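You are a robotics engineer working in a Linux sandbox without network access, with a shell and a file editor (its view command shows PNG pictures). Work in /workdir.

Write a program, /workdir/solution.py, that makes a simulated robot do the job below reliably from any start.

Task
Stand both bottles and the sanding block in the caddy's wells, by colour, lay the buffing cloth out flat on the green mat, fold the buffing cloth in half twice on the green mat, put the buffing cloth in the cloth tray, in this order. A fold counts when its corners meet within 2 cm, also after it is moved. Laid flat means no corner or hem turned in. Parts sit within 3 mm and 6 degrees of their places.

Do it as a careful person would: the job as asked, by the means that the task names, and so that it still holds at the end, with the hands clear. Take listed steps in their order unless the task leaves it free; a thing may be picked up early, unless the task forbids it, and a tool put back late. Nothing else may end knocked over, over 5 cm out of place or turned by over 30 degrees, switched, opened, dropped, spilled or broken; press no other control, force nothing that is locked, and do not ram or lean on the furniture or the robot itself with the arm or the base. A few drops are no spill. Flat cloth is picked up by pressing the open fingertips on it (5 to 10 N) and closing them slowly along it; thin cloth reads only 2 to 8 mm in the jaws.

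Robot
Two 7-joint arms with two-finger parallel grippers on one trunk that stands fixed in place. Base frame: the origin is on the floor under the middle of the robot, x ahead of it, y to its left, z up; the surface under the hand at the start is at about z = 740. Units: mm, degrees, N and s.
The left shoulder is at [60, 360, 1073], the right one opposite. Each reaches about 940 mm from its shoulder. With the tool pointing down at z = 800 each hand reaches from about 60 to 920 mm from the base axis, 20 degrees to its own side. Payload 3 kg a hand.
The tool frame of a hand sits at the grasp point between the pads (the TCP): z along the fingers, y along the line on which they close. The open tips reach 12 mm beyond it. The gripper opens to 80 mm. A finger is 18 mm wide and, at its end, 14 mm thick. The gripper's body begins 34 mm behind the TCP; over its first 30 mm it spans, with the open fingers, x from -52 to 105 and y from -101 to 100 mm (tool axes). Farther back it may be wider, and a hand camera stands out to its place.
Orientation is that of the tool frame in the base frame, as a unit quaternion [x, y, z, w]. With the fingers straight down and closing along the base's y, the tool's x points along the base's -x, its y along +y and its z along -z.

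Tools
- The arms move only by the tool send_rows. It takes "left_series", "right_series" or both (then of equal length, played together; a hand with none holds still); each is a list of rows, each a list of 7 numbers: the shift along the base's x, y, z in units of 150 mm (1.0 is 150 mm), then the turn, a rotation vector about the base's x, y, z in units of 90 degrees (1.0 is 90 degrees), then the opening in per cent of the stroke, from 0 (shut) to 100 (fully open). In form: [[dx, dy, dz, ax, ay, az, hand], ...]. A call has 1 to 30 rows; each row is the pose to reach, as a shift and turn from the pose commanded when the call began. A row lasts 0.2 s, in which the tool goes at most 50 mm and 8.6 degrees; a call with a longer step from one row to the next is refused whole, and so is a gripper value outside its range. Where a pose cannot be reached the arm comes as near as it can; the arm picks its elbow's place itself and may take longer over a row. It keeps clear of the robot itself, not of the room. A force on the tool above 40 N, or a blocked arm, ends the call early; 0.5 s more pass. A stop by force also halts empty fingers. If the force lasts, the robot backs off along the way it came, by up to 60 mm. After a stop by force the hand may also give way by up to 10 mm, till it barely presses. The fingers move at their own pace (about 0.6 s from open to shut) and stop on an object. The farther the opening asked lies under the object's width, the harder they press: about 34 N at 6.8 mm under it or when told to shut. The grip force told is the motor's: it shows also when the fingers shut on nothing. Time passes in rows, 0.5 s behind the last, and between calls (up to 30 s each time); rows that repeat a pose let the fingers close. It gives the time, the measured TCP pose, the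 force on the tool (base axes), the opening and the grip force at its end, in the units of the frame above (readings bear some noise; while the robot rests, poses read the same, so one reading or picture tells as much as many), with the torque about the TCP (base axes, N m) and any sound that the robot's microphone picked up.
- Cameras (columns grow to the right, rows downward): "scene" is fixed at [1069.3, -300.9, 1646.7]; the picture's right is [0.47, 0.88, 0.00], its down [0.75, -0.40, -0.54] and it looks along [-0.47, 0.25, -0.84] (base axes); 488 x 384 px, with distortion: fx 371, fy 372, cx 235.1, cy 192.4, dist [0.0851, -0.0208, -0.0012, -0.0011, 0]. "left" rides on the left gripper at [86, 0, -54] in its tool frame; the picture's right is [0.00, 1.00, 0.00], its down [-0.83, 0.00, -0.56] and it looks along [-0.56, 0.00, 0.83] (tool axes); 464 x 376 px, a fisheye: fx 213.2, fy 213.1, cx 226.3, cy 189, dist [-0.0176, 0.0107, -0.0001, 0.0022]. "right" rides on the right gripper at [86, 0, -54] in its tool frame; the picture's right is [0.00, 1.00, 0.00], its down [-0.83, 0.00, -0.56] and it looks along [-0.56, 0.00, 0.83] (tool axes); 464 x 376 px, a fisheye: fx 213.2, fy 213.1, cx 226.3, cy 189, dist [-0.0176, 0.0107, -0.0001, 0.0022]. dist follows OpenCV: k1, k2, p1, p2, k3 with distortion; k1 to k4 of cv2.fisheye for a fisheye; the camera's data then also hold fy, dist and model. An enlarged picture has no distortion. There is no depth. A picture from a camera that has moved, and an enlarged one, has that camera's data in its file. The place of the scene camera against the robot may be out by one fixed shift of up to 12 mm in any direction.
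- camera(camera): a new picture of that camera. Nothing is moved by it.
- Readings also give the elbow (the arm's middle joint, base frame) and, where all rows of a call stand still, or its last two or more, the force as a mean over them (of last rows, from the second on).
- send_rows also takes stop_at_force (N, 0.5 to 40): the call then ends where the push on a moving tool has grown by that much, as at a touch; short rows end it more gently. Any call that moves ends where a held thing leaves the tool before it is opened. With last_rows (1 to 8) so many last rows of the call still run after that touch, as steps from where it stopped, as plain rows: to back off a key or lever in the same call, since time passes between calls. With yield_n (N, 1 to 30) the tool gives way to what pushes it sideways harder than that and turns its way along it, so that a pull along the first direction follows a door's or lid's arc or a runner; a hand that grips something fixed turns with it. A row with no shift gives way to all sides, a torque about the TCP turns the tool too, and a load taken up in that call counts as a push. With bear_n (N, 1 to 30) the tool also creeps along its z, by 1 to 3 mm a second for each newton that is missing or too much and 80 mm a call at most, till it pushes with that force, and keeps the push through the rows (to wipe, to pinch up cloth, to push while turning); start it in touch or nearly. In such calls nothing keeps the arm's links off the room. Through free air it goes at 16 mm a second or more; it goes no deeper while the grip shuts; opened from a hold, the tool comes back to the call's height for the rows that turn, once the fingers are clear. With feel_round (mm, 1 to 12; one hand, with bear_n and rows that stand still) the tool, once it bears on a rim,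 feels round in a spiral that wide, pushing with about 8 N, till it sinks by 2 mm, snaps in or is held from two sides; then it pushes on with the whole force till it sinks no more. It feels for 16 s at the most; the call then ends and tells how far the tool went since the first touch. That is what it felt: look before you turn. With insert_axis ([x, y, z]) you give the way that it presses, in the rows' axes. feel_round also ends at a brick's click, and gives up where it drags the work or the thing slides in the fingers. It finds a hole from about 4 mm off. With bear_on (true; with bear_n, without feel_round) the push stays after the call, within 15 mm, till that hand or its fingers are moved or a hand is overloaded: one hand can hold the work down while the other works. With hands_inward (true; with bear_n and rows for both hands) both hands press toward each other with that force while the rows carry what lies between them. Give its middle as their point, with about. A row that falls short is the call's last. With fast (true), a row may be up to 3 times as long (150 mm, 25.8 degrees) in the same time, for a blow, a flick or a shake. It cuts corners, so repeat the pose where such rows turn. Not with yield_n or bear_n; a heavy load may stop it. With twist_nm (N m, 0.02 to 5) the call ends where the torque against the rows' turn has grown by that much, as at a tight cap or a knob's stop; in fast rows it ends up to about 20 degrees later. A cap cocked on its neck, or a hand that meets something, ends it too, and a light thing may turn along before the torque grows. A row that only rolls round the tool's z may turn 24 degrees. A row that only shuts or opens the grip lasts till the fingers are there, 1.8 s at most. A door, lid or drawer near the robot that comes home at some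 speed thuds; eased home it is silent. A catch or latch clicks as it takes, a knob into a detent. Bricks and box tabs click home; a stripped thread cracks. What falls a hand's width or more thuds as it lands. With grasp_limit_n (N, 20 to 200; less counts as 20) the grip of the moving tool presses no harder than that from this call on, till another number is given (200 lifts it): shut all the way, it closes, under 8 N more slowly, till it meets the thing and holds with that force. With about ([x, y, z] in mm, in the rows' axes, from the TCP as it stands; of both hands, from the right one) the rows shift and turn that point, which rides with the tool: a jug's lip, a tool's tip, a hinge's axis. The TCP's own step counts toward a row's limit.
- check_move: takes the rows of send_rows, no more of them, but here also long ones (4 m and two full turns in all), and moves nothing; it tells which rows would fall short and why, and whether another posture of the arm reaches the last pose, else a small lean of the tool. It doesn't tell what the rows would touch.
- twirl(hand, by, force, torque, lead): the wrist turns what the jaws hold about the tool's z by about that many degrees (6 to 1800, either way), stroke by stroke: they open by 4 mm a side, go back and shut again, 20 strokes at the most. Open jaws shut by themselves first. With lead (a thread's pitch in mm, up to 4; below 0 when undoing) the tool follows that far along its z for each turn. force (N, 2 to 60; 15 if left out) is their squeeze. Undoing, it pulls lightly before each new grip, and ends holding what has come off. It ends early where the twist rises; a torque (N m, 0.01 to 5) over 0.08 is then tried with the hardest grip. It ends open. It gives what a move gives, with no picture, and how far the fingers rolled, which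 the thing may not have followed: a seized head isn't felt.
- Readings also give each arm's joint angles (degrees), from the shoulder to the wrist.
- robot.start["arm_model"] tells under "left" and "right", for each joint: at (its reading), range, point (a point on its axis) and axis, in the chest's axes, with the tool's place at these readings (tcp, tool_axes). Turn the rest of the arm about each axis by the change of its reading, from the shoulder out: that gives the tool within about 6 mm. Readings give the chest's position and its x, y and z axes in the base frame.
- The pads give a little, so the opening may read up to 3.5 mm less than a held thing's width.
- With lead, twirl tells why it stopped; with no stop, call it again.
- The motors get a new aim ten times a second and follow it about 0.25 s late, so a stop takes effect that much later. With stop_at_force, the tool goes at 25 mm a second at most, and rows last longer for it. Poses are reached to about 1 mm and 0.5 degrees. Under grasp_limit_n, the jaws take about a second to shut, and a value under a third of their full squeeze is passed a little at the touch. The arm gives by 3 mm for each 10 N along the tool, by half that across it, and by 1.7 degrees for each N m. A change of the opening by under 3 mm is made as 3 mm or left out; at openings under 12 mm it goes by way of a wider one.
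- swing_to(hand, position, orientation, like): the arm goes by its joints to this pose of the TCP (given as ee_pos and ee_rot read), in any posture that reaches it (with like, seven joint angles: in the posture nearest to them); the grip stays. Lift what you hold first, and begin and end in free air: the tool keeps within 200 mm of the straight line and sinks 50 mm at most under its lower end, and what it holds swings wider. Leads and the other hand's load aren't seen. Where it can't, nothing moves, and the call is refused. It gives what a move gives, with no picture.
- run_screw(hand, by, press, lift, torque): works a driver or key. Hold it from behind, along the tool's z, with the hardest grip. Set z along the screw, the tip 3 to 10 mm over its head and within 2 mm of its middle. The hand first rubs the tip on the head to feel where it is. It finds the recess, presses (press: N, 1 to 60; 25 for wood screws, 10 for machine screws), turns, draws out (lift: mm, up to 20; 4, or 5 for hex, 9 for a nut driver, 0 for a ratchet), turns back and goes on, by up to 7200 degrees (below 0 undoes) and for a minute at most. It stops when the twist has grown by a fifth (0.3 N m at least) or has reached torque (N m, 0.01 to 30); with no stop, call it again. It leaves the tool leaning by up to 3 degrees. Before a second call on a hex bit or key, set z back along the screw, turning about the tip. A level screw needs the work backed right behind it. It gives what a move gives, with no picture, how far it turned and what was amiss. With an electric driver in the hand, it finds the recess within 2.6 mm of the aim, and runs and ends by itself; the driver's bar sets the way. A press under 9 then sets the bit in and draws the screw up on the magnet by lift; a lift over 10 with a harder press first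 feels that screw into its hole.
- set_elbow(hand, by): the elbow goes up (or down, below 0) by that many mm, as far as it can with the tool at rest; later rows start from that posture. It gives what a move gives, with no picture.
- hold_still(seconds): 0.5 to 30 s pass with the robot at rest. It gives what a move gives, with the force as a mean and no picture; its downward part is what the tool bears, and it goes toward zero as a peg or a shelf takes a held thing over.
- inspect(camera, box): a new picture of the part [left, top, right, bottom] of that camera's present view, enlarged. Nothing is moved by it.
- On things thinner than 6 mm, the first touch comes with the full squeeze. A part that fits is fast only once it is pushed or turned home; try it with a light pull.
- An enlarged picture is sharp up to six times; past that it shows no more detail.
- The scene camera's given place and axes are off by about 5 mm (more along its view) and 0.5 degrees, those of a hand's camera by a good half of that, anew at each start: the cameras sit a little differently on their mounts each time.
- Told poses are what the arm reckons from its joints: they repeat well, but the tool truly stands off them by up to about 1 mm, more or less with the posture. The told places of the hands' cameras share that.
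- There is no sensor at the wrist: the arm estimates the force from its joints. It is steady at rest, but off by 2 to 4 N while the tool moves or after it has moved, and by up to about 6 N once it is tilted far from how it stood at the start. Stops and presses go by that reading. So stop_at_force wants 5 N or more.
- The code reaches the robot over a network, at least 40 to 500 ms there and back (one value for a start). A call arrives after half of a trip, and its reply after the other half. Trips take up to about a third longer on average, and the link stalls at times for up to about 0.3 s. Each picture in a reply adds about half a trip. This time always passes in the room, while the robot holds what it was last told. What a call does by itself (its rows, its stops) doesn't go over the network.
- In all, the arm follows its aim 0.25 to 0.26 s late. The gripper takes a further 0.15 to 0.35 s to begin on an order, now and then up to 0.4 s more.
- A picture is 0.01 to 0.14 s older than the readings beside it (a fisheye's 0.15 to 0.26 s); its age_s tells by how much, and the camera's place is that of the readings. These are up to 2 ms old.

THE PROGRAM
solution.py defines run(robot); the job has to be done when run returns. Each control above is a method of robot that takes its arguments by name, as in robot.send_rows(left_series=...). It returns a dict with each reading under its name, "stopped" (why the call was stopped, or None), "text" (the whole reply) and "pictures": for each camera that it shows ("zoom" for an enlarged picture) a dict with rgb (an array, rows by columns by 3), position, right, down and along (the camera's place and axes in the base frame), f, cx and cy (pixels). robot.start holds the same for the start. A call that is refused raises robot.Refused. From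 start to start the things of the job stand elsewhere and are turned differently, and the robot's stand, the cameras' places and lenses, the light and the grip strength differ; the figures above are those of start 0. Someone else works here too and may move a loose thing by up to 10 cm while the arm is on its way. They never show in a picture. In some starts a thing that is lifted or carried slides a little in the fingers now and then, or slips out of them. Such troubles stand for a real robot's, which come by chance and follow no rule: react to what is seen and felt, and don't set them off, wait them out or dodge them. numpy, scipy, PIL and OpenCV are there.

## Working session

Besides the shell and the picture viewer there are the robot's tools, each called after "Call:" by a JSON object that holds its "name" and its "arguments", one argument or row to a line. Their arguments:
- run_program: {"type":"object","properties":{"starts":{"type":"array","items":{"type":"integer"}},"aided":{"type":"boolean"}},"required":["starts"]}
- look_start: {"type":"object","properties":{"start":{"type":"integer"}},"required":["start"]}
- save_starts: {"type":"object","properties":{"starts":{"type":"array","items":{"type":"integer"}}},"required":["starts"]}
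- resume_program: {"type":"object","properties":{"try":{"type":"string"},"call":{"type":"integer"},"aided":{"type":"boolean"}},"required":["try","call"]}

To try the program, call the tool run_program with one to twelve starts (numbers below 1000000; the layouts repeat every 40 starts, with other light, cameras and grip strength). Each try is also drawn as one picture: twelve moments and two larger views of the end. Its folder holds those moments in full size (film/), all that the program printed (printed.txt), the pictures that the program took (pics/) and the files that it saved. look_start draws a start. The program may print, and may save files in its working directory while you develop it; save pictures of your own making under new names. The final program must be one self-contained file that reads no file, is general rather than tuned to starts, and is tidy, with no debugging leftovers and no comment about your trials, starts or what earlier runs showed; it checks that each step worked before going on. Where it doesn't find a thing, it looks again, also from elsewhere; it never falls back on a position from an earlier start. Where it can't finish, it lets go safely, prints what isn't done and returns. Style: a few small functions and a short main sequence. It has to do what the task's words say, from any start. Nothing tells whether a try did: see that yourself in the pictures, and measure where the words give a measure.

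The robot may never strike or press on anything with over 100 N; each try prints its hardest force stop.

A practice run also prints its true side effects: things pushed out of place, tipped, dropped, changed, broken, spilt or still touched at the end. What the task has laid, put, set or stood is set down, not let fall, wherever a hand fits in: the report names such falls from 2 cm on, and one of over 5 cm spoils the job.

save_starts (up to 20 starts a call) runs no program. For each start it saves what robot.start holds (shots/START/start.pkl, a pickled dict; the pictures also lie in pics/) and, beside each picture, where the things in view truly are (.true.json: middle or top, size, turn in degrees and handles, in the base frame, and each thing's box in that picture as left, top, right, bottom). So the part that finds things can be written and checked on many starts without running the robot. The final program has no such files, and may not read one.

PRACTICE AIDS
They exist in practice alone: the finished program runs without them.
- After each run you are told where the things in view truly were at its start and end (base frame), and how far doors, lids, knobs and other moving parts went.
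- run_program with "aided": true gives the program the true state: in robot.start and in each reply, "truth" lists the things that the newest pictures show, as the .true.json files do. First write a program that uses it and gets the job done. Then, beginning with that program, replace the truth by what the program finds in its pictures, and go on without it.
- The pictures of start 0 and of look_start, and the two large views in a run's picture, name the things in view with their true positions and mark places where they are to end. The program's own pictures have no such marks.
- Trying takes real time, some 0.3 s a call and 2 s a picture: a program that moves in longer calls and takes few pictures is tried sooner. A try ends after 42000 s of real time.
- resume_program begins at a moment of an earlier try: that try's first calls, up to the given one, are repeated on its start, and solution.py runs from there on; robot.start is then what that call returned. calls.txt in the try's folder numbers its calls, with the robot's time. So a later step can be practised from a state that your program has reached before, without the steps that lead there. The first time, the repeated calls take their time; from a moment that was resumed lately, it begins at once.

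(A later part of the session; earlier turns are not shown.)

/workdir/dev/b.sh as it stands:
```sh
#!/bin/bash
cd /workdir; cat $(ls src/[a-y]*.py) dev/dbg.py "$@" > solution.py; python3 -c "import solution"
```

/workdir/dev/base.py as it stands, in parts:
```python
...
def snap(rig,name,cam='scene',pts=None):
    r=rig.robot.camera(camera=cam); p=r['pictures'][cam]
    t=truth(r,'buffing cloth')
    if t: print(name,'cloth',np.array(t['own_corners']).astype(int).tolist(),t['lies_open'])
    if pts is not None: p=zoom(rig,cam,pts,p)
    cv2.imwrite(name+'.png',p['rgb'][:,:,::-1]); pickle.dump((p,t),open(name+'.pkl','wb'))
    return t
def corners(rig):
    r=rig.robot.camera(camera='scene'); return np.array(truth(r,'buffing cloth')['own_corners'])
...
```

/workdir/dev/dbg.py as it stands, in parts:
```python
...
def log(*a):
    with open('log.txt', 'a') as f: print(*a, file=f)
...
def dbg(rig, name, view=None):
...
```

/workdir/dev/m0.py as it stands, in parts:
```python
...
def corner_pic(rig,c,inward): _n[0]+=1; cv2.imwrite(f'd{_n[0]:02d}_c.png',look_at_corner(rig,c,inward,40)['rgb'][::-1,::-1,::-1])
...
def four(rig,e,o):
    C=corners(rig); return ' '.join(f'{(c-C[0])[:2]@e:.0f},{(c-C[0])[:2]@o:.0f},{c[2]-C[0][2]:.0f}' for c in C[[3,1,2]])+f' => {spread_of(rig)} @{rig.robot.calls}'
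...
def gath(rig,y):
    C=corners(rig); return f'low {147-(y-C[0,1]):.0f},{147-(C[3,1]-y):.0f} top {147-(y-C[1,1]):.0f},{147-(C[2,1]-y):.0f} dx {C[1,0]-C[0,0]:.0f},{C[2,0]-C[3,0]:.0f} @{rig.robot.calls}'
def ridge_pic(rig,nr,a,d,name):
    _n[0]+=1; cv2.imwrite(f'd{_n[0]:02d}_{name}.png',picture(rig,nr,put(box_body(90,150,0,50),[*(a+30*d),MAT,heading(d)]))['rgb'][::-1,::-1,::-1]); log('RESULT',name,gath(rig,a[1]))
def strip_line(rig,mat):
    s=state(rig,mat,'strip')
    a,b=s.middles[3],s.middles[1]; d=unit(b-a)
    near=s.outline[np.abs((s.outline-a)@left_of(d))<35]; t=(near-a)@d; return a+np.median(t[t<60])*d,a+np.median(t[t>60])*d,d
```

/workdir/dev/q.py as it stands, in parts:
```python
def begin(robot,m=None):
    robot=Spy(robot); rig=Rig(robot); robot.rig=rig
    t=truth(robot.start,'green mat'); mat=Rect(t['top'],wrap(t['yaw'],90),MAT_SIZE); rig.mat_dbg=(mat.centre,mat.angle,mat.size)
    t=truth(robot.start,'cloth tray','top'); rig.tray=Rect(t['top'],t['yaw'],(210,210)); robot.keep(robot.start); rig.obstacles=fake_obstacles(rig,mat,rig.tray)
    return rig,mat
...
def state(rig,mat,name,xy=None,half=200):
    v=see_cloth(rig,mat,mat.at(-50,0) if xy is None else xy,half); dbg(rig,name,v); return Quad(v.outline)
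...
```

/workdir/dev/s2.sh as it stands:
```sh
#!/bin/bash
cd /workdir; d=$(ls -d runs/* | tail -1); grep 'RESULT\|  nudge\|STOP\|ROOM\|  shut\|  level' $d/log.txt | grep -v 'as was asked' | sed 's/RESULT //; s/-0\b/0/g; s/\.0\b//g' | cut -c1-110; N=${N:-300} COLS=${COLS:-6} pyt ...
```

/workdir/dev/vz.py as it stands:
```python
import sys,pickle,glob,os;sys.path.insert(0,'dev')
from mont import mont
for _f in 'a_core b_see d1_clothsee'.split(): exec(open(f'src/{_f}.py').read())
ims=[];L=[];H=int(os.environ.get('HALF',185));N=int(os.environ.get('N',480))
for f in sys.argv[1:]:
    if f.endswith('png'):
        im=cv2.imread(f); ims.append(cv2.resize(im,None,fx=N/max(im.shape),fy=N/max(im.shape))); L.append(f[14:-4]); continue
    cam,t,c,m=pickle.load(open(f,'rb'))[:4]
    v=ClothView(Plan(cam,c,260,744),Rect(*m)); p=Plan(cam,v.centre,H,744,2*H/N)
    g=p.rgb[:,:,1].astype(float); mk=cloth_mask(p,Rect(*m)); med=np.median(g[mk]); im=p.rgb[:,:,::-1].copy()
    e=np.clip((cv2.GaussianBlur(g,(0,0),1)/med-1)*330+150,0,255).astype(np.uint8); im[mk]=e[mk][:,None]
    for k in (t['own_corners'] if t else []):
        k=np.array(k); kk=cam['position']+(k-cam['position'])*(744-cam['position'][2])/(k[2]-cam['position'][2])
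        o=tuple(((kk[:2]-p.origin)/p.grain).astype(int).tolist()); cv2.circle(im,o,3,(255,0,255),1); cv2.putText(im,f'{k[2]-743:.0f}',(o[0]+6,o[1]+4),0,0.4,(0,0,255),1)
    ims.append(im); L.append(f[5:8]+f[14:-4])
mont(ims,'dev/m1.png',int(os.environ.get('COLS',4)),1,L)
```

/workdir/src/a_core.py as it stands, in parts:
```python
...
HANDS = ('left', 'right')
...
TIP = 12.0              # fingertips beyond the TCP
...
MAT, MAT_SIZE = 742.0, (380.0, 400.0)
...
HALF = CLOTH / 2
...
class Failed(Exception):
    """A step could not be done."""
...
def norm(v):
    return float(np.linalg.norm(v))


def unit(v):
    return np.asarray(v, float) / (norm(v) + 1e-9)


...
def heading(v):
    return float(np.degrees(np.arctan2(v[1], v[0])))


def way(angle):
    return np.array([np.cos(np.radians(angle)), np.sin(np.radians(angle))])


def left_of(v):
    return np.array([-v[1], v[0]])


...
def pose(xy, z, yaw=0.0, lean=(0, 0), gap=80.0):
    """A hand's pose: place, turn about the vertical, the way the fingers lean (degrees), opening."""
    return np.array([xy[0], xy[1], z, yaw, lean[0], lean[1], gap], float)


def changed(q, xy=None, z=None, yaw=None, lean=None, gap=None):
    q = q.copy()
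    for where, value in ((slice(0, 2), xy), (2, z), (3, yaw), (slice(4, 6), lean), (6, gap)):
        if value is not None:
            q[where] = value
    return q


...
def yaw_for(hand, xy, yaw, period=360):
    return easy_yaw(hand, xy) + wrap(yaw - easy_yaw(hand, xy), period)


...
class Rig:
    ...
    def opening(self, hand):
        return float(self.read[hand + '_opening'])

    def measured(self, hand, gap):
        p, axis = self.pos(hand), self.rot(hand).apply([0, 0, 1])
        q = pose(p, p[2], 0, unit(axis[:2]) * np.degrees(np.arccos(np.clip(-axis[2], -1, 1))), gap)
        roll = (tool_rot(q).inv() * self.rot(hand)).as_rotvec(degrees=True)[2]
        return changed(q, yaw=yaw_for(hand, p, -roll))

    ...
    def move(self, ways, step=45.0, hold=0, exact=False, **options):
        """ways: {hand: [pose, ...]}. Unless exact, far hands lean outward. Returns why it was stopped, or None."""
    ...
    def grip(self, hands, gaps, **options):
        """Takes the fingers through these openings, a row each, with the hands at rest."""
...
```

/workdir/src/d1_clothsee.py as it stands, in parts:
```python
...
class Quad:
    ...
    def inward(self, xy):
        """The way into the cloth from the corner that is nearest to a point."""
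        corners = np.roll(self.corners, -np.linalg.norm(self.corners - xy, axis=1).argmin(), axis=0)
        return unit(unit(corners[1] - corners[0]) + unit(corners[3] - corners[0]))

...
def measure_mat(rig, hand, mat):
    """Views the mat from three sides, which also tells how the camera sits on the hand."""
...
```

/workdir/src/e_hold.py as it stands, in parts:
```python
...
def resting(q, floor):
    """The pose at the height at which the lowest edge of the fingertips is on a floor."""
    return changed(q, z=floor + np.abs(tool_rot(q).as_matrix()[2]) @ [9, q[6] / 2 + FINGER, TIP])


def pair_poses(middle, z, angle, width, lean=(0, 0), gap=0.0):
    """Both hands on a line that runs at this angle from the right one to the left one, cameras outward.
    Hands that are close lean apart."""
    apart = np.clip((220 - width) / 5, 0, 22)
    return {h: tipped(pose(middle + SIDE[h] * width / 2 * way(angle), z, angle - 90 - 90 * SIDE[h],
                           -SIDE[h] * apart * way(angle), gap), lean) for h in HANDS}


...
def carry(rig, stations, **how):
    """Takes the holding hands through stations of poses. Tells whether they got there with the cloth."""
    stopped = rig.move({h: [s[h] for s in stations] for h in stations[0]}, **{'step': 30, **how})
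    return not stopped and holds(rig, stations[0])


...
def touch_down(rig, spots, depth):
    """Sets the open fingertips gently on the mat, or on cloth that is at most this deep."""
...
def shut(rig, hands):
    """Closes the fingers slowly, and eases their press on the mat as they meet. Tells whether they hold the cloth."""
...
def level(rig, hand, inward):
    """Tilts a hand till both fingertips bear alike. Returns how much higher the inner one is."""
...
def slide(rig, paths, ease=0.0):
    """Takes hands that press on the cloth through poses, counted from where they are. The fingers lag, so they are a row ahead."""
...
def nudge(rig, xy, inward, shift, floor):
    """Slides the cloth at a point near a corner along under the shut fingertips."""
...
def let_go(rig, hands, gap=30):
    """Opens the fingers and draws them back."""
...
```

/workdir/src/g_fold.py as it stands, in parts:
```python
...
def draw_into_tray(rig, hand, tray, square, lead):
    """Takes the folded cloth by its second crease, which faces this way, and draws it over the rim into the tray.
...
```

Call:
{"name": "resume_program", "arguments": {
  "try": "125_start0",
  "call": 111,
  "aided": true
}}

```text
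start 0: the program ran to its end; ended at 352 s after 49 calls; force stops 0; side effects: none; picture: runs/133_start0/film.png
truly, at the start (base frame, mm): polish bottle middle [852.0, -316.0, 790.0], turned -155.0 degrees; sealant bottle middle [525.0, -319.0, 786.0], turned 58.0 degrees; sanding block middle [676.0, -437.0, 763.0], turned -91.0 degrees; buffing cloth middle [568.0, 45.0, 763.0], its own corners [[608.0, -19.0, 743.0], [663.0, 52.0, 767.0], [519.0, 28.0, 743.0], [504.0, -41.0, 753.0]], 22% lying open; green mat top [609.0, -15.0, 742.0], turned 90.0 degrees; cloth tray top [691.0, 353.0, 744.0], turned 73.0 degrees; polishing caddy middle [680.0, -285.0, 754.0], turned -180.0 degrees; red plug middle [583.0, -530.0, 746.0], turned 90.0 degrees; right lamp cluster middle [485.0, -601.0, 804.0], turned 90.0 degrees; red plug middle [583.0, -580.0, 746.0], turned 90.0 degrees; red test lead middle [702.0, -555.0, 742.0]; cloth tray middle [691.0, 353.0, 752.0], turned 73.0 degrees; blue plug middle [583.0, -630.0, 746.0], turned 90.0 degrees; blue plug middle [583.0, -680.0, 746.0], turned 90.0 degrees
truly, at the end (base frame, mm): polish bottle middle [852.0, -316.0, 790.0], turned -155.0 degrees; sealant bottle middle [525.0, -319.0, 786.0], turned 58.0 degrees; sanding block middle [676.0, -437.0, 763.0], turned -91.0 degrees; buffing cloth middle [556.0, -16.0, 748.0], its own corners [[481.0, -142.0, 743.0], [485.0, -130.0, 745.0], [486.0, 97.0, 749.0], [479.0, 109.0, 747.0]], 43% lying open; green mat top [609.0, -15.0, 742.0], turned 90.0 degrees; cloth tray top [691.0, 353.0, 744.0], turned 73.0 degrees; polishing caddy middle [680.0, -285.0, 754.0], turned -180.0 degrees; cloth tray middle [691.0, 353.0, 752.0], turned 73.0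 degrees
```

```bash
cd /workdir; COLS=4 N=330 dev/s2.sh 'd0[2-9]|d1'
```

```text
  level left 0.28
  shut [2.1] call 33
0_20_10 low 1,-1 top 13,12 dx 3,6 @36
5_40_22 low 6,6 top 18,18 dx 4,6 @38
15_45_25 low 12,13 top 23,25 dx 4,6 @40
25_45_25 low 16,18 top 28,30 dx 4,7 @42
35_45_25 low 20,23 top 32,35 dx 4,7 @44
35_25_10 low 20,23 top 31,35 dx 4,7 @46
free low 20,23 top 32,35 dx 4,7 @49
```

View /workdir/dev/m1.png

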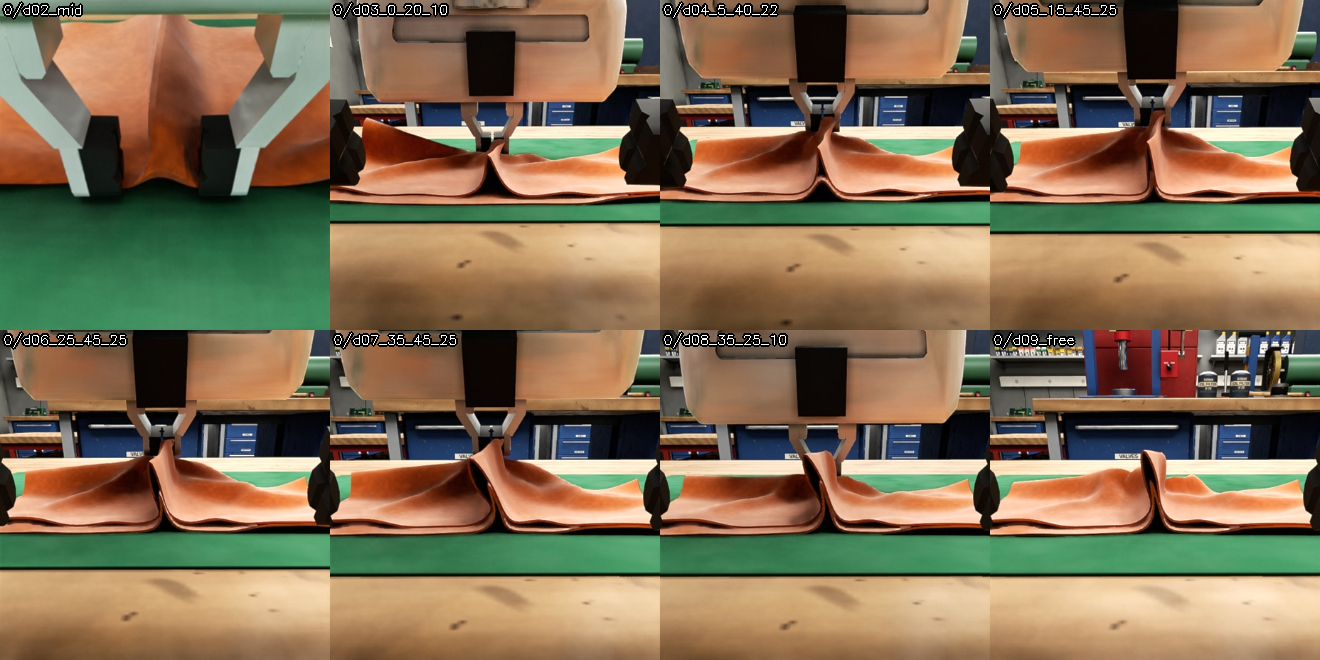

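```bash
cd /workdir; cat >> dev/m0.py <<'E'
def lay2(rig,goal,lead,drag=25,bite=28):
    Q={h:rig.measured(h,0) for h in HANDS}; mid=(Q['left'][:2]+Q['right'][:2])/2; z0=min(q[2] for q in Q.values())
    at=lambda xy,z,gap=0:{h:changed(q,xy=q[:2]+xy-mid,z=q[2]-z0+MAT+z,gap=gap) for h,q in Q.items()}
    hang=HALF-bite+TIP; start=goal-(HALF+drag)*lead
    carry(rig,[at(mid,hang+30),at(start-20*lead,hang+30)],step=20,hold=4); log('RESULT hang',corners(rig).round().tolist() if dbg(rig,'hang') is None else 0)
    end=drag+HALF-bite
    carry(rig,[at(start+r*lead,z) for r,z in ((0,hang+8),(drag+25,hang-20),(end,22))],step=15,hold=1)
    rig.grip(HANDS,[16])
    S=[at(start+(end+r)*lead,22+up,30) for r,up in ((30,0),(50,6),(60,70))]
    rig.move({h:[s[h] for s in S] for h in HANDS},step=12)
def second(rig,mat,gap=62,steps=((0,20,10),(5,40,22),(20,45,25),(20,22,0)),inset=3,z=19,cross=22,spread=0):
    a,b,d=strip_line(rig,mat); ang=heading(d)
    far,nr='left','right'
    q=resting(pose(b-inset*d,0,ang-180,gap=gap),MAT); q[3]=yaw_for(far,b,q[3])
    touch_down(rig,{far:q},3); level(rig,far,way(q[3]+90))
    rig.grip([far],np.linspace(gap-3,25,12))
    if not shut(rig,[far]): raise Failed('miss')
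    q=rig.aim[far]; run=steps[-1][0]; a=a+run*d
    rig.move({far:[changed(q,xy=q[:2]+r*d,z=MAT+h,lean=t*d) for r,h,t in steps]},step=8,hold=1)
    p=pose(a+cross*d,MAT+z,ang,20*d,50); rig.move({nr:[changed(p,xy=a-70*d,z=950),changed(p,xy=a-50*d,z=p[2]+15)]},hold=1)
    ridge_pic(rig,nr,a,d,'ridge')
    rig.move({nr:[changed(p,xy=a-10*d,z=p[2]+10),changed(p,z=p[2]+8),p]},step=12,hold=1); rig.grip([nr],np.linspace(45,0,10)); rig.grip([nr],[0]); log('RESULT open',rig.opening(nr)); snap(rig,nr,'clamp',45)
    lay2(rig,mat.at(-50,60),way(ang+90))
    s=state(rig,mat,'square'); log('RESULT',four(rig,-left_of(d),-d))
    corner_pic(rig,s.corners[0],s.inward(s.corners[0])); return s
E
cat > dev/m2.py <<'E'
def run(robot):
    rig,mat=begin(robot); rig.side=1
    for h in HANDS: measure_mat(rig,h,mat)
    try: second(rig,mat)
    except Failed: pass
E
dev/b.sh dev/q.py dev/m0.py dev/m2.py
```

```text
(no output)
```

Call:
{"name": "resume_program", "arguments": {
  "try": "125_start0",
  "call": 111,
  "aided": true
}}

```text
start 0: the program ran to its end; ended at 379 s after 53 calls; force stops 0; side effects: none; picture: runs/134_start0/film.png
truly, at the start (base frame, mm): polish bottle middle [852.0, -316.0, 790.0], turned -155.0 degrees; sealant bottle middle [525.0, -319.0, 786.0], turned 58.0 degrees; sanding block middle [676.0, -437.0, 763.0], turned -91.0 degrees; buffing cloth middle [568.0, 45.0, 763.0], its own corners [[608.0, -19.0, 743.0], [663.0, 52.0, 767.0], [519.0, 28.0, 743.0], [504.0, -41.0, 753.0]], 22% lying open; green mat top [609.0, -15.0, 742.0], turned 90.0 degrees; cloth tray top [691.0, 353.0, 744.0], turned 73.0 degrees; polishing caddy middle [680.0, -285.0, 754.0], turned -180.0 degrees; red plug middle [583.0, -530.0,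 746.0], turned 90.0 degrees; right lamp cluster middle [485.0, -601.0, 804.0], turned 90.0 degrees; red plug middle [583.0, -580.0, 746.0], turned 90.0 degrees; red test lead middle [702.0, -555.0, 742.0]; cloth tray middle [691.0, 353.0, 752.0], turned 73.0 degrees; blue plug middle [583.0, -630.0, 746.0], turned 90.0 degrees; blue plug middle [583.0, -680.0, 746.0], turned 90.0 degrees
truly, at the end (base frame, mm): polish bottle middle [852.0, -316.0, 790.0], turned -155.0 degrees; sealant bottle middle [525.0, -319.0, 786.0], turned 58.0 degrees; sanding block middle [676.0, -437.0, 763.0], turned -91.0 degrees; buffing cloth middle [639.0, -53.0, 758.0], its own corners [[616.0, -158.0, 743.0], [601.0, -141.0, 743.0], [644.0, -62.0, 744.0], [646.0, -72.0, 743.0]], 21% lying open; green mat top [609.0, -15.0, 742.0], turned 90.0 degrees; cloth tray top [691.0, 353.0, 744.0], turned 73.0 degrees; polishing caddy middle [680.0, -285.0, 754.0], turned -180.0 degrees; red plug middle [583.0, -530.0, 746.0], turned 90.0 degrees; red test lead middle [702.0, -555.0, 742.0]; red plug middle [583.0, -580.0, 746.0], turned 90.0 degrees; right lamp cluster middle [485.0, -601.0, 804.0], turned 90.0 degrees; blue plug middle [583.0, -630.0, 746.0], turned 90.0 degrees; blue test lead middle [702.0, -655.0, 742.0]
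```

```bash
cd /workdir; COLS=5 N=300 dev/s2.sh 'd0[2-9]|d1'
```

```text
  level left 0.48
  level left 0.14
  shut [2.1] call 34
ridge low 14,15 top 25,28 dx 5,3 @37
open 0
hang [[566, -149, 743], [574, -144, 744], [645, -88, 745], [646, -72, 743]]
-86,-31,0 -17,15,0 -96,-29,1 => (100, 100) @51
```

View /workdir/dev/m1.png

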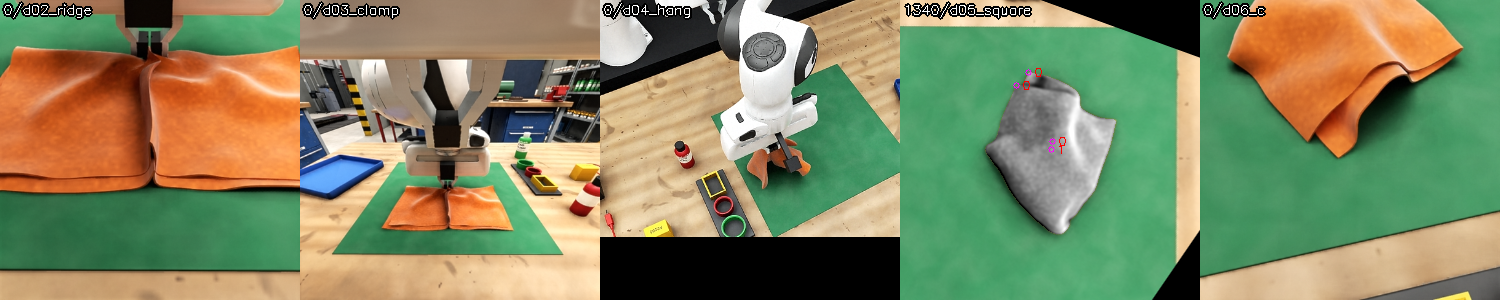

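```bash
cd /workdir; grep "  call" runs/134_start0/log.txt | cut -c1-330; grep "  call" runs/132_start0/log.txt runs/131_start0/log.txt | cut -c1-300; sed -n '/def picture/,/^def /p;/def view_pose/,/^def /p' src/b_see.py
```

```text
  call 36 right hand out of reach, approached as far as the arm can: row 12 (row 12: the arm would meet the other arm; short by 44.0 mm and 0.0 degrees)
  call 38 right hand out of reach, approached as far as the arm can: row 1 (row 1: the arm would meet the other arm; short by 12.0 mm and 0.0 degrees)
runs/131_start0/log.txt:  call 38 right hand out of reach, approached as far as the arm can: row 9 (row 9: the arm would meet the other arm; short by 8.0 mm and 0.0 degrees)
runs/131_start0/log.txt:  call 40 right hand out of reach, approached as far as the arm can: row 1 (row 1: the arm would meet the other arm; short by 38.0 mm and 0.0 degrees)
runs/131_start0/log.txt:  call 43 right hand out of reach, approached as far as the arm can: row 1 (row 1: the arm would meet the other arm; short by 21.0 mm and 0.0 degrees)
def picture(rig, hand, points=None):
    """A picture of a hand's camera; with points, an enlarged one of the part that holds them."""
    if points is None:
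        cam = rig.robot.camera(camera=hand)['pictures'][hand]
    else:
        start = rig.robot.start
        whole = turned(start['pictures'][hand], rig.rot(hand) * Rot.from_quat(start[hand + '_ee_rot']).inv(),
                       rig.pos(hand) + rig.rot(hand).apply(LENS))
        size, uv = np.array(whole['rgb'].shape[1::-1]), project(whole, points)
        low, high = np.clip(uv.min(0), 0, size - 24), np.clip(uv.max(0) + 1, 24, size)
        box = [int(v) for v in (*low, *np.maximum(high, low + 24))]
        cam = rig.robot.inspect(camera=hand, box=box)['pictures']['zoom']
    return remounted(dict(cam, tool=rig.rot(hand)), rig.mount[hand])


def view_pose(target, distance, yaw, lean=(0, 0), slant=18):
def view_pose(target, distance, yaw, lean=(0, 0), slant=18):
    """A pose from which the hand's camera sees the target at this slant against the fingers."""
    q = pose((0, 0), 0, yaw, lean)
    sight = np.array([-np.sin(np.radians(slant)), 0, np.cos(np.radians(slant))])
    q[:3] = np.asarray(target) - tool_rot(q).apply(LENS + distance * sight)
    return q


def hsv(rgb):
```

```bash
cd /workdir; cat >> dev/m0.py <<'E'
def raise_ridge(rig,a,b,d,far='left',gap=62,steps=((0,20,10),(5,40,22),(22,45,25),(22,18,5)),inset=3):
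    q=resting(pose(b-inset*d,0,heading(d)-180,gap=gap),MAT); q[3]=yaw_for(far,b,q[3])
    touch_down(rig,{far:q},3); level(rig,far,way(q[3]+90))
    rig.grip([far],np.linspace(gap-3,25,12))
    if not shut(rig,[far]): raise Failed('miss')
    q=rig.aim[far]; run=steps[-1][0]
    rig.move({far:[changed(q,xy=q[:2]+r*d,z=MAT+h,lean=t*d) for r,h,t in steps]},step=8,hold=1)
    let_go(rig,[far],14); return a+run*d,b+run*d
def take_ridge(rig,mat,a,b,d,z=19):
    ang=heading(d); a,b=a+20*d,b-18*d; pair=pair_poses((a+b)/2,MAT+z,ang,norm(b-a),gap=50)
    rig.move({h:[changed(rig.aim[h],z=max(950,rig.aim[h][2])),changed(q,z=950),changed(q,z=q[2]+40)] for h,q in pair.items()})
    rig.move({h:[q] for h,q in pair.items()},step=12,hold=1); rig.grip(HANDS,np.linspace(45,0,10)); rig.grip(HANDS,[0]); log('RESULT open',[rig.opening(h) for h in HANDS])
    for h in HANDS: snap(rig,h,'clamp',40)
    lay2(rig,mat.at(-50,60),way(ang+90))
    s=state(rig,mat,'square'); log('RESULT',four(rig,-left_of(d),-d))
    corner_pic(rig,s.corners[0],s.inward(s.corners[0])); return s
def second(rig,mat,pull=12):
    a,b,d=strip_line(rig,mat); a,b=raise_ridge(rig,a,b,d)
    state(rig,mat,'ridge'); log('RESULT',gath(rig,a[1]))
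    if pull:
        for s in (1,-1): nudge(rig,a+25*d+s*95*left_of(d),unit(d-s*left_of(d)),s*pull*left_of(d)-4*d,MAT)
        state(rig,mat,'pulled'); log('RESULT',gath(rig,a[1]))
    return take_ridge(rig,mat,a,b,d)
E
dev/b.sh dev/q.py dev/m0.py dev/m2.py
```

```text
(no output)
```

Call:
{"name": "resume_program", "arguments": {
  "try": "125_start0",
  "call": 111,
  "aided": true
}}

```text
start 0: the program ran to its end; ended at 431 s after 72 calls; force stops 0; side effects: none; picture: runs/135_start0/film.png
truly, at the start (base frame, mm): polish bottle middle [852.0, -316.0, 790.0], turned -155.0 degrees; sealant bottle middle [525.0, -319.0, 786.0], turned 58.0 degrees; sanding block middle [676.0, -437.0, 763.0], turned -91.0 degrees; buffing cloth middle [568.0, 45.0, 763.0], its own corners [[608.0, -19.0, 743.0], [663.0, 52.0, 767.0], [519.0, 28.0, 743.0], [504.0, -41.0, 753.0]], 22% lying open; green mat top [609.0, -15.0, 742.0], turned 90.0 degrees; cloth tray top [691.0, 353.0, 744.0], turned 73.0 degrees; polishing caddy middle [680.0, -285.0, 754.0], turned -180.0 degrees; red plug middle [583.0, -530.0, 746.0], turned 90.0 degrees; right lamp cluster middle [485.0, -601.0, 804.0], turned 90.0 degrees; red plug middle [583.0, -580.0, 746.0], turned 90.0 degrees; red test lead middle [702.0, -555.0, 742.0]; cloth tray middle [691.0, 353.0, 752.0], turned 73.0 degrees; blue plug middle [583.0, -630.0, 746.0], turned 90.0 degrees; blue plug middle [583.0, -680.0, 746.0], turned 90.0 degrees
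truly, at the end (base frame, mm): polish bottle middle [852.0, -316.0, 790.0], turned -155.0 degrees; sealant bottle middle [525.0, -319.0, 786.0], turned 58.0 degrees; sanding block middle [676.0, -437.0, 763.0], turned -91.0 degrees; buffing cloth middle [571.0, -7.0, 748.0], its own corners [[514.0, -91.0, 751.0], [501.0, -70.0, 744.0], [514.0, -87.0, 743.0], [523.0, -94.0, 743.0]], 26% lying open; green mat top [609.0, -15.0, 742.0], turned 90.0 degrees; cloth tray top [691.0, 353.0, 744.0], turned 73.0 degrees; polishing caddy middle [680.0, -285.0, 754.0], turned -180.0 degrees; red plug middle [583.0, -530.0, 746.0], turned 90.0 degrees; right lamp cluster middle [485.0, -601.0, 804.0], turned 90.0 degrees
```

```bash
cd /workdir; COLS=4 N=300 dev/s2.sh 'd0[2-9]|d1'
```

```text
  level left 0.26
  shut [2.1] call 32
low 14,15 top 25,27 dx 5,6 @39
  nudge [-4. 12.] 3.5 0.6 1.4
  nudge [ -4. -12.] 3.6 -1.3 0.2
low 14,15 top 13,15 dx 3,2 @55
open [4.4, 3.6]
hang [[517, -157, 753], [509, -154, 773], [515, -136, 771], [517, -138, 755]]
3,-9,-8 -21,13,-7 -4,0,-8 => (33, 33) @70
```

View /workdir/dev/m1.png

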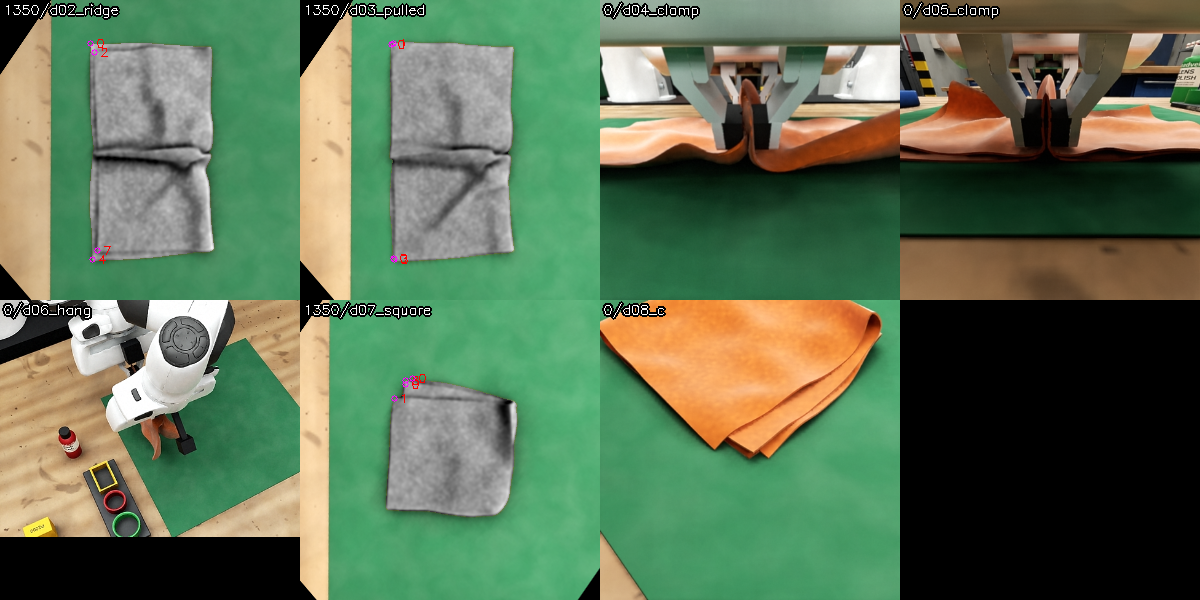

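```bash
cd /workdir; python3 - <<'E'
s=open('dev/m0.py').read()
s=s.replace("    rig.move({h:[q] for h,q in pair.items()},step=12,hold=1); rig.grip(HANDS","    rig.move({h:[q] for h,q in pair.items()},step=12,hold=1); snap(rig,'right','over',30); rig.grip(HANDS")
s=s.replace("    for h in HANDS: snap(rig,h,'clamp',40)\n","    snap(rig,'right','clamp',30); log('RESULT',gath(rig,a[1]))\n")
s=s.replace("log('RESULT hang',corners(rig).round().tolist() if dbg(rig,'hang') is None else 0)","snap(rig,'right','hang',30); snap(rig,'right','hang',0); snap(rig,'left','hang',0); log('RESULT hang',corners(rig).round().tolist())")
s=s.replace("(end,22))],step=15,hold=1)\n","(end,22))],step=15,hold=1); snap(rig,'right','laid',0); log('RESULT laid',four(rig,-lead,left_of(lead)))\n")
open('dev/m0.py','w').write(s)
E
cat > dev/m2.py <<'E'
def run(robot):
    rig,mat=begin(robot); rig.side=1
    take_ridge(rig,mat,np.array([465,-15.]),np.array([613,-15.]),np.array([1.,0]))
E
dev/b.sh dev/q.py dev/m0.py dev/m2.py; grep "clamp call" runs/135_start0/log.txt | cut -c1-100
```

```text
d04_clamp call 60 [4.4, 3.6] [[592.0, -15.0, 763.0], [480.0, -15.0, 762.0]] [[477, -142, 743], [473,
d05_clamp call 61 [4.4, 3.6] [[592.0, -15.0, 763.0], [480.0, -15.0, 762.0]] [[477, -142, 743], [473,
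```

Call:
{"name": "resume_program", "arguments": {
  "try": "135_start0",
  "call": 166,
  "aided": true
}}

```text
start 0: the program ran to its end; ended at 440 s after 23 calls; force stops 0; side effects: none; picture: runs/136_start0/film.png
truly, at the start (base frame, mm): polish bottle middle [852.0, -316.0, 790.0], turned -155.0 degrees; sealant bottle middle [525.0, -319.0, 786.0], turned 58.0 degrees; sanding block middle [676.0, -437.0, 763.0], turned -91.0 degrees; buffing cloth middle [568.0, 45.0, 763.0], its own corners [[608.0, -19.0, 743.0], [663.0, 52.0, 767.0], [519.0, 28.0, 743.0], [504.0, -41.0, 753.0]], 22% lying open; green mat top [609.0, -15.0, 742.0], turned 90.0 degrees; cloth tray top [691.0, 353.0, 744.0], turned 73.0 degrees; polishing caddy middle [680.0, -285.0, 754.0], turned -180.0 degrees; red plug middle [583.0, -530.0, 746.0], turned 90.0 degrees; right lamp cluster middle [485.0, -601.0, 804.0], turned 90.0 degrees; red plug middle [583.0, -580.0, 746.0], turned 90.0 degrees; red test lead middle [702.0, -555.0, 742.0]; cloth tray middle [691.0, 353.0, 752.0], turned 73.0 degrees; blue plug middle [583.0, -630.0, 746.0], turned 90.0 degrees; blue plug middle [583.0, -680.0, 746.0], turned 90.0 degrees
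truly, at the end (base frame, mm): polish bottle middle [852.0, -316.0, 790.0], turned -155.0 degrees; sealant bottle middle [525.0, -319.0, 786.0], turned 58.0 degrees; sanding block middle [676.0, -437.0, 763.0], turned -91.0 degrees; buffing cloth middle [565.0, -11.0, 747.0], its own corners [[508.0, -91.0, 751.0], [493.0, -68.0, 743.0], [503.0, -92.0, 743.0], [508.0, -95.0, 746.0]], 26% lying open; green mat top [609.0, -15.0, 742.0], turned 90.0 degrees; cloth tray top [691.0, 353.0, 744.0], turned 73.0 degrees; polishing caddy middle [680.0, -285.0, 754.0], turned -180.0 degrees; red plug middle [583.0, -530.0, 746.0], turned 90.0 degrees
```

```bash
cd /workdir; COLS=4 N=340 dev/s2.sh 'd0[1-9]|d1'
```

```text
open [3.4, 3.6]
low 20,17 top 28,28 dx -6,1 @9
hang [[517, -144, 753], [509, -143, 772], [504, -134, 769], [513, -133, 754]]
laid -5,-8,-2 -13,10,-3 -21,3,-3 => (21, 21) @15
4,0,-5 -23,15,-8 1,5,-8 => (31, 31) @21
```

View /workdir/dev/m1.png

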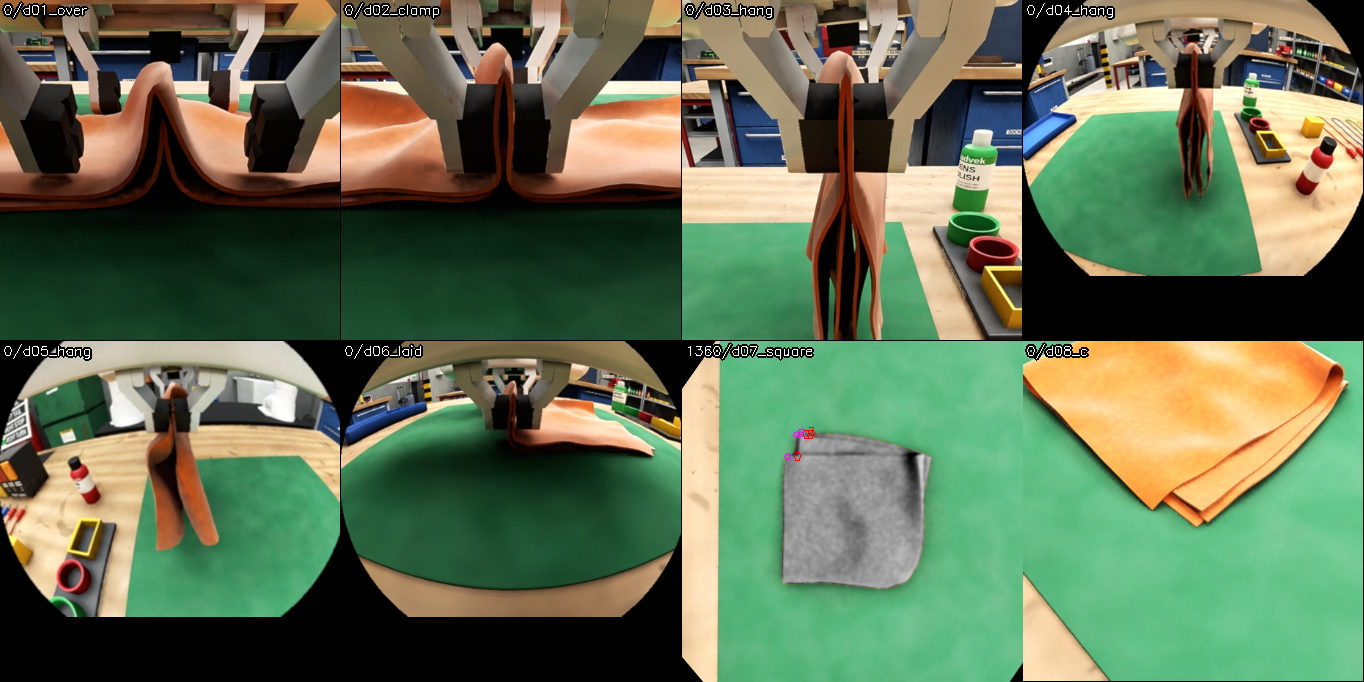

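```bash
cd /workdir; python3 - <<'E'
s=open('dev/m0.py').read()
s=s.replace("snap(rig,'right','hang',30); snap(rig,'right','hang',0); snap(rig,'left','hang',0);","snap(rig,'left','hang',0);")
s=s.replace("""    rig.grip(HANDS,[16])
    S=[at(start+(end+r)*lead,22+up,30) for r,up in ((30,0),(50,6),(60,70))]""","""    rig.grip(HANDS,[20])
    S=[at(start+(end+r)*lead,22+up,76) for r,up in ((20,4),(28,25),(28,70))]""")
s=s.replace("(22,45,25),(22,18,5)","(28,45,25),(28,18,5)").replace("def second(rig,mat,pull=12)","def second(rig,mat,pull=21)")
s=s.replace("-4*d,MAT)","-5*d,MAT)")
open('dev/m0.py','w').write(s)
E
cat > dev/m2.py <<'E'
def run(robot):
    rig,mat=begin(robot); rig.side=1
    for h in HANDS: measure_mat(rig,h,mat)
    s=second(rig,mat); tray=rig.tray
    draw_into_tray(rig,'left',tray,s,np.array([0,1.])); s=state(rig,mat,'tray',tray.centre); log('RESULT',four(rig,-tray.axes[1],-tray.axes[0]))
    corner_pic(rig,s.corners[0],s.inward(s.corners[0]))
E
dev/b.sh dev/q.py dev/m0.py dev/m2.py
```

```text
(no output)
```

Call:
{"name": "resume_program", "arguments": {
  "try": "125_start0",
  "call": 111,
  "aided": true
}}

```text
start 0: the program ran to its end; ended at 460 s after 85 calls; force stops 0; side effects: none; picture: runs/137_start0/film.png
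truly, at the start (base frame, mm): polish bottle middle [852.0, -316.0, 790.0], turned -155.0 degrees; sealant bottle middle [525.0, -319.0, 786.0], turned 58.0 degrees; sanding block middle [676.0, -437.0, 763.0], turned -91.0 degrees; buffing cloth middle [568.0, 45.0, 763.0], its own corners [[608.0, -19.0, 743.0], [663.0, 52.0, 767.0], [519.0, 28.0, 743.0], [504.0, -41.0, 753.0]], 22% lying open; green mat top [609.0, -15.0, 742.0], turned 90.0 degrees; cloth tray top [691.0, 353.0, 744.0], turned 73.0 degrees; polishing caddy middle [680.0, -285.0, 754.0], turned -180.0 degrees; red plug middle [583.0, -530.0, 746.0], turned 90.0 degrees; right lamp cluster middle [485.0, -601.0, 804.0], turned 90.0 degrees; red plug middle [583.0, -580.0, 746.0], turned 90.0 degrees; red test lead middle [702.0, -555.0, 742.0]; cloth tray middle [691.0, 353.0, 752.0], turned 73.0 degrees; blue plug middle [583.0, -630.0, 746.0], turned 90.0 degrees; blue plug middle [583.0, -680.0, 746.0], turned 90.0 degrees
truly, at the end (base frame, mm): polish bottle middle [852.0, -316.0, 790.0], turned -155.0 degrees; sealant bottle middle [525.0, -319.0, 786.0], turned 58.0 degrees; sanding block middle [676.0, -437.0, 763.0], turned -91.0 degrees; buffing cloth middle [694.0, 364.0, 749.0], its own corners [[608.0, 297.0, 746.0], [602.0, 308.0, 745.0], [607.0, 336.0, 745.0], [611.0, 335.0, 747.0]], 27% lying open; green mat top [609.0, -15.0, 742.0], turned 90.0 degrees; cloth tray top [691.0, 353.0, 744.0], turned 73.0 degrees; cloth tray middle [691.0, 353.0, 752.0], turned 73.0 degrees; right lamp cluster middle [485.0, -601.0, 804.0], turned 90.0 degrees
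```

```bash
cd /workdir; COLS=5 N=280 dev/s2.sh 'd0[3-9]|d1'
```

```text
  level left 0.03
  STOP call 29 stopped in row 12 (left hand): the held thing left the tool; the commanded pose is now the meas
  shut [2.1] call 31
low 16,19 top 28,32 dx 5,4 @37
  nudge [-5. 21.] 3.4 0.5 0.7
  nudge [ -5. -21.] 3.3 0.5 0.8
low 16,19 top 7,12 dx 3,0 @51
  STOP call 55 stopped in row 8 (right hand): the held thing left the tool; the commanded pose is now the meas
open [3.8, 3.6]
low 16,29 top 30,28 dx -8,1 @57
hang [[505, -152, 752], [495, -144, 775], [505, -137, 772], [510, -146, 769]]
laid -25,-10,0 -18,11,-1 -34,-9,-1 => (35, 35) @61
-26,-9,1 -17,11,-1 -31,-10,-1 => (33, 33) @67
  level left 0.03
  shut [3.8] call 77
-37,8,1 -9,9,-1 -37,12,-1 => (39, 39) @83
```

View /workdir/dev/m1.png

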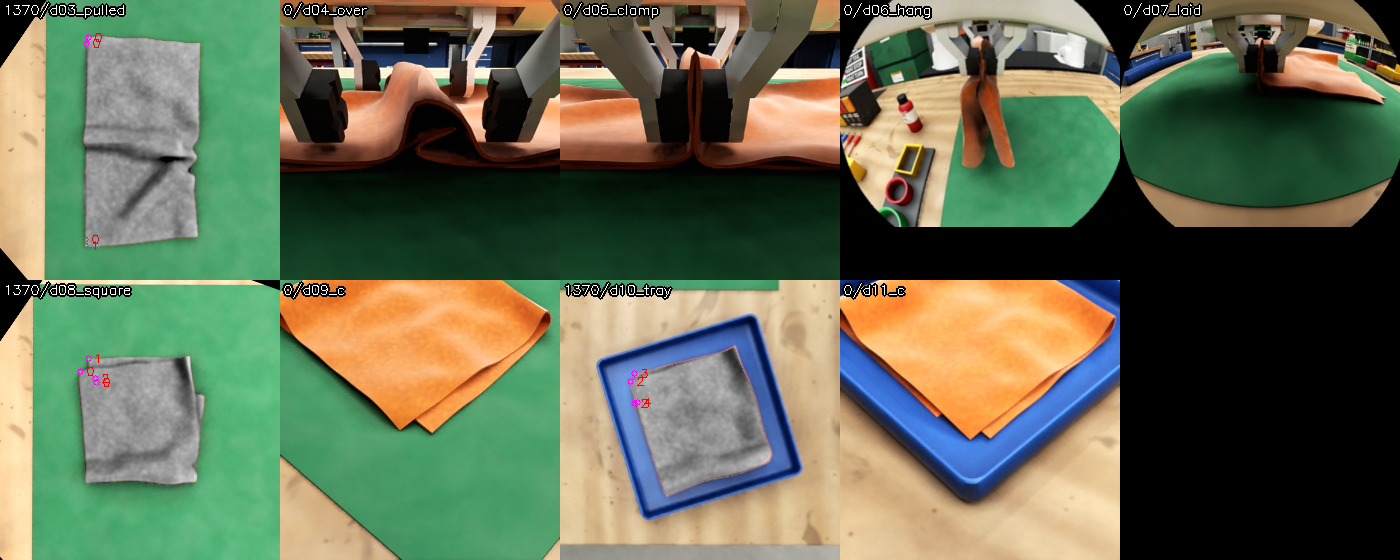

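```bash
cd /workdir; cat >> dev/m0.py <<'E'
def jog(rig,a,d,to=122,frm=155):
    ang=heading(d)+90; P=lambda w:{h:resting(q,MAT) for h,q in pair_poses(a,MAT,ang,2*(w+9),gap=0).items()}
    touch_down(rig,P(frm),0); slide(rig,{h:[P(w)[h] for w in np.linspace(frm,to,12)] for h in HANDS},1.0)
    slide(rig,{h:[P(to)[h],P(to+8)[h],changed(P(to+12)[h],z=MAT+40),changed(P(to+12)[h],z=MAT+80)] for h in HANDS})
    for h in HANDS: rig.aim[h][6]=80
def second(rig,mat):
    a,b,d=strip_line(rig,mat); a,b=raise_ridge(rig,a,b,d,steps=((0,20,10),(5,40,22),(15,45,25),(15,18,5)))
    state(rig,mat,'ridge'); log('RESULT',gath(rig,a[1]))
    jog(rig,a+32*d,d)
    state(rig,mat,'jogged'); log('RESULT',gath(rig,a[1]))
    return take_ridge(rig,mat,a,b,d,22)
E
dev/b.sh dev/q.py dev/m0.py dev/m2.py
```

```text
(no output)
```

Call:
{"name": "resume_program", "arguments": {
  "try": "125_start0",
  "call": 111,
  "aided": true
}}

```text
start 0: the program ran to its end; ended at 465 s after 89 calls; force stops 1, the hardest at 40 N; side effects: none; picture: runs/138_start0/film.png
truly, at the start (base frame, mm): polish bottle middle [852.0, -316.0, 790.0], turned -155.0 degrees; sealant bottle middle [525.0, -319.0, 786.0], turned 58.0 degrees; sanding block middle [676.0, -437.0, 763.0], turned -91.0 degrees; buffing cloth middle [568.0, 45.0, 763.0], its own corners [[608.0, -19.0, 743.0], [663.0, 52.0, 767.0], [519.0, 28.0, 743.0], [504.0, -41.0, 753.0]], 22% lying open; green mat top [609.0, -15.0, 742.0], turned 90.0 degrees; cloth tray top [691.0, 353.0, 744.0], turned 73.0 degrees; polishing caddy middle [680.0, -285.0, 754.0], turned -180.0 degrees; red plug middle [583.0, -530.0, 746.0], turned 90.0 degrees; right lamp cluster middle [485.0, -601.0, 804.0], turned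 90.0 degrees; red plug middle [583.0, -580.0, 746.0], turned 90.0 degrees; red test lead middle [702.0, -555.0, 742.0]; cloth tray middle [691.0, 353.0, 752.0], turned 73.0 degrees; blue plug middle [583.0, -630.0, 746.0], turned 90.0 degrees; blue plug middle [583.0, -680.0, 746.0], turned 90.0 degrees
truly, at the end (base frame, mm): polish bottle middle [852.0, -316.0, 790.0], turned -155.0 degrees; sealant bottle middle [525.0, -319.0, 786.0], turned 58.0 degrees; sanding block middle [676.0, -437.0, 763.0], turned -91.0 degrees; buffing cloth middle [704.0, 355.0, 750.0], its own corners [[631.0, 284.0, 752.0], [628.0, 309.0, 750.0], [618.0, 301.0, 745.0], [621.0, 291.0, 746.0]], 26% lying open; green mat top [609.0, -15.0, 742.0], turned 90.0 degrees; cloth tray top [691.0, 353.0, 744.0], turned 73.0 degrees; cloth tray middle [691.0, 353.0, 752.0], turned 73.0 degrees; right lamp cluster middle [485.0, -601.0, 804.0], turned 90.0 degrees
```

```bash
cd /workdir; COLS=5 N=280 dev/s2.sh 'd0[3-9]|d1'
```

```text
  level left 0.06
  STOP call 31 stopped in row 12 (left hand): the held thing left the tool; the commanded pose is now the meas
  shut [2.1] call 33
low 12,13 top 24,27 dx 4,1 @40
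  STOP call 49 stopped in row 12 (left hand): the force on the tool passed its limit at 40 N (the readings are
low 15,15 top 25,27 dx 3,1 @53
open [2.9, 3]
low 13,15 top 28,28 dx 2,1 @59
hang [[506, -163, 749], [509, -162, 768], [507, -132, 767], [504, -142, 750]]
laid -6,-3,-2 -16,2,2 -20,-4,-2 => (20, 20) @63
-4,2,-2 -15,5,2 -17,4,-2 => (17, 18) @69
  level left 0.78
  level left 0.12
  shut [8.9] call 81
-4,12,-6 -23,10,-2 -12,17,-7 => (25, 25) @87
```

View /workdir/dev/m1.png

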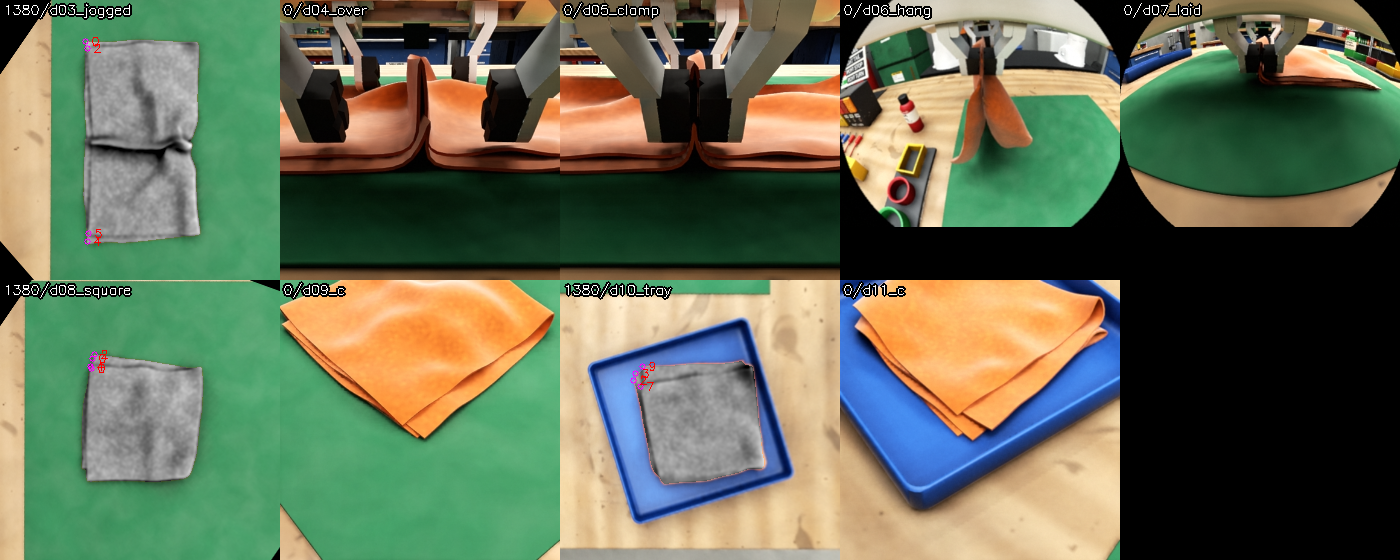

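```bash
cd /workdir; cat > dev/m2.py <<'E'
def run(robot):
    rig,mat=begin(robot); rig.side=1
    a,b,d=np.array([443,-15.5]),np.array([591,-15.5]),np.array([1.,0])
    a,b=raise_ridge(rig,a,b,d,gap=46,steps=((0,20,10),(5,40,22),(20,45,25),(20,22,5)))
    state(rig,mat,'ridge'); log('RESULT',gath(rig,a[1]))
    take_ridge(rig,mat,a,b,d,21)
E
dev/b.sh dev/q.py dev/m0.py dev/m2.py
```

```text
(no output)
```

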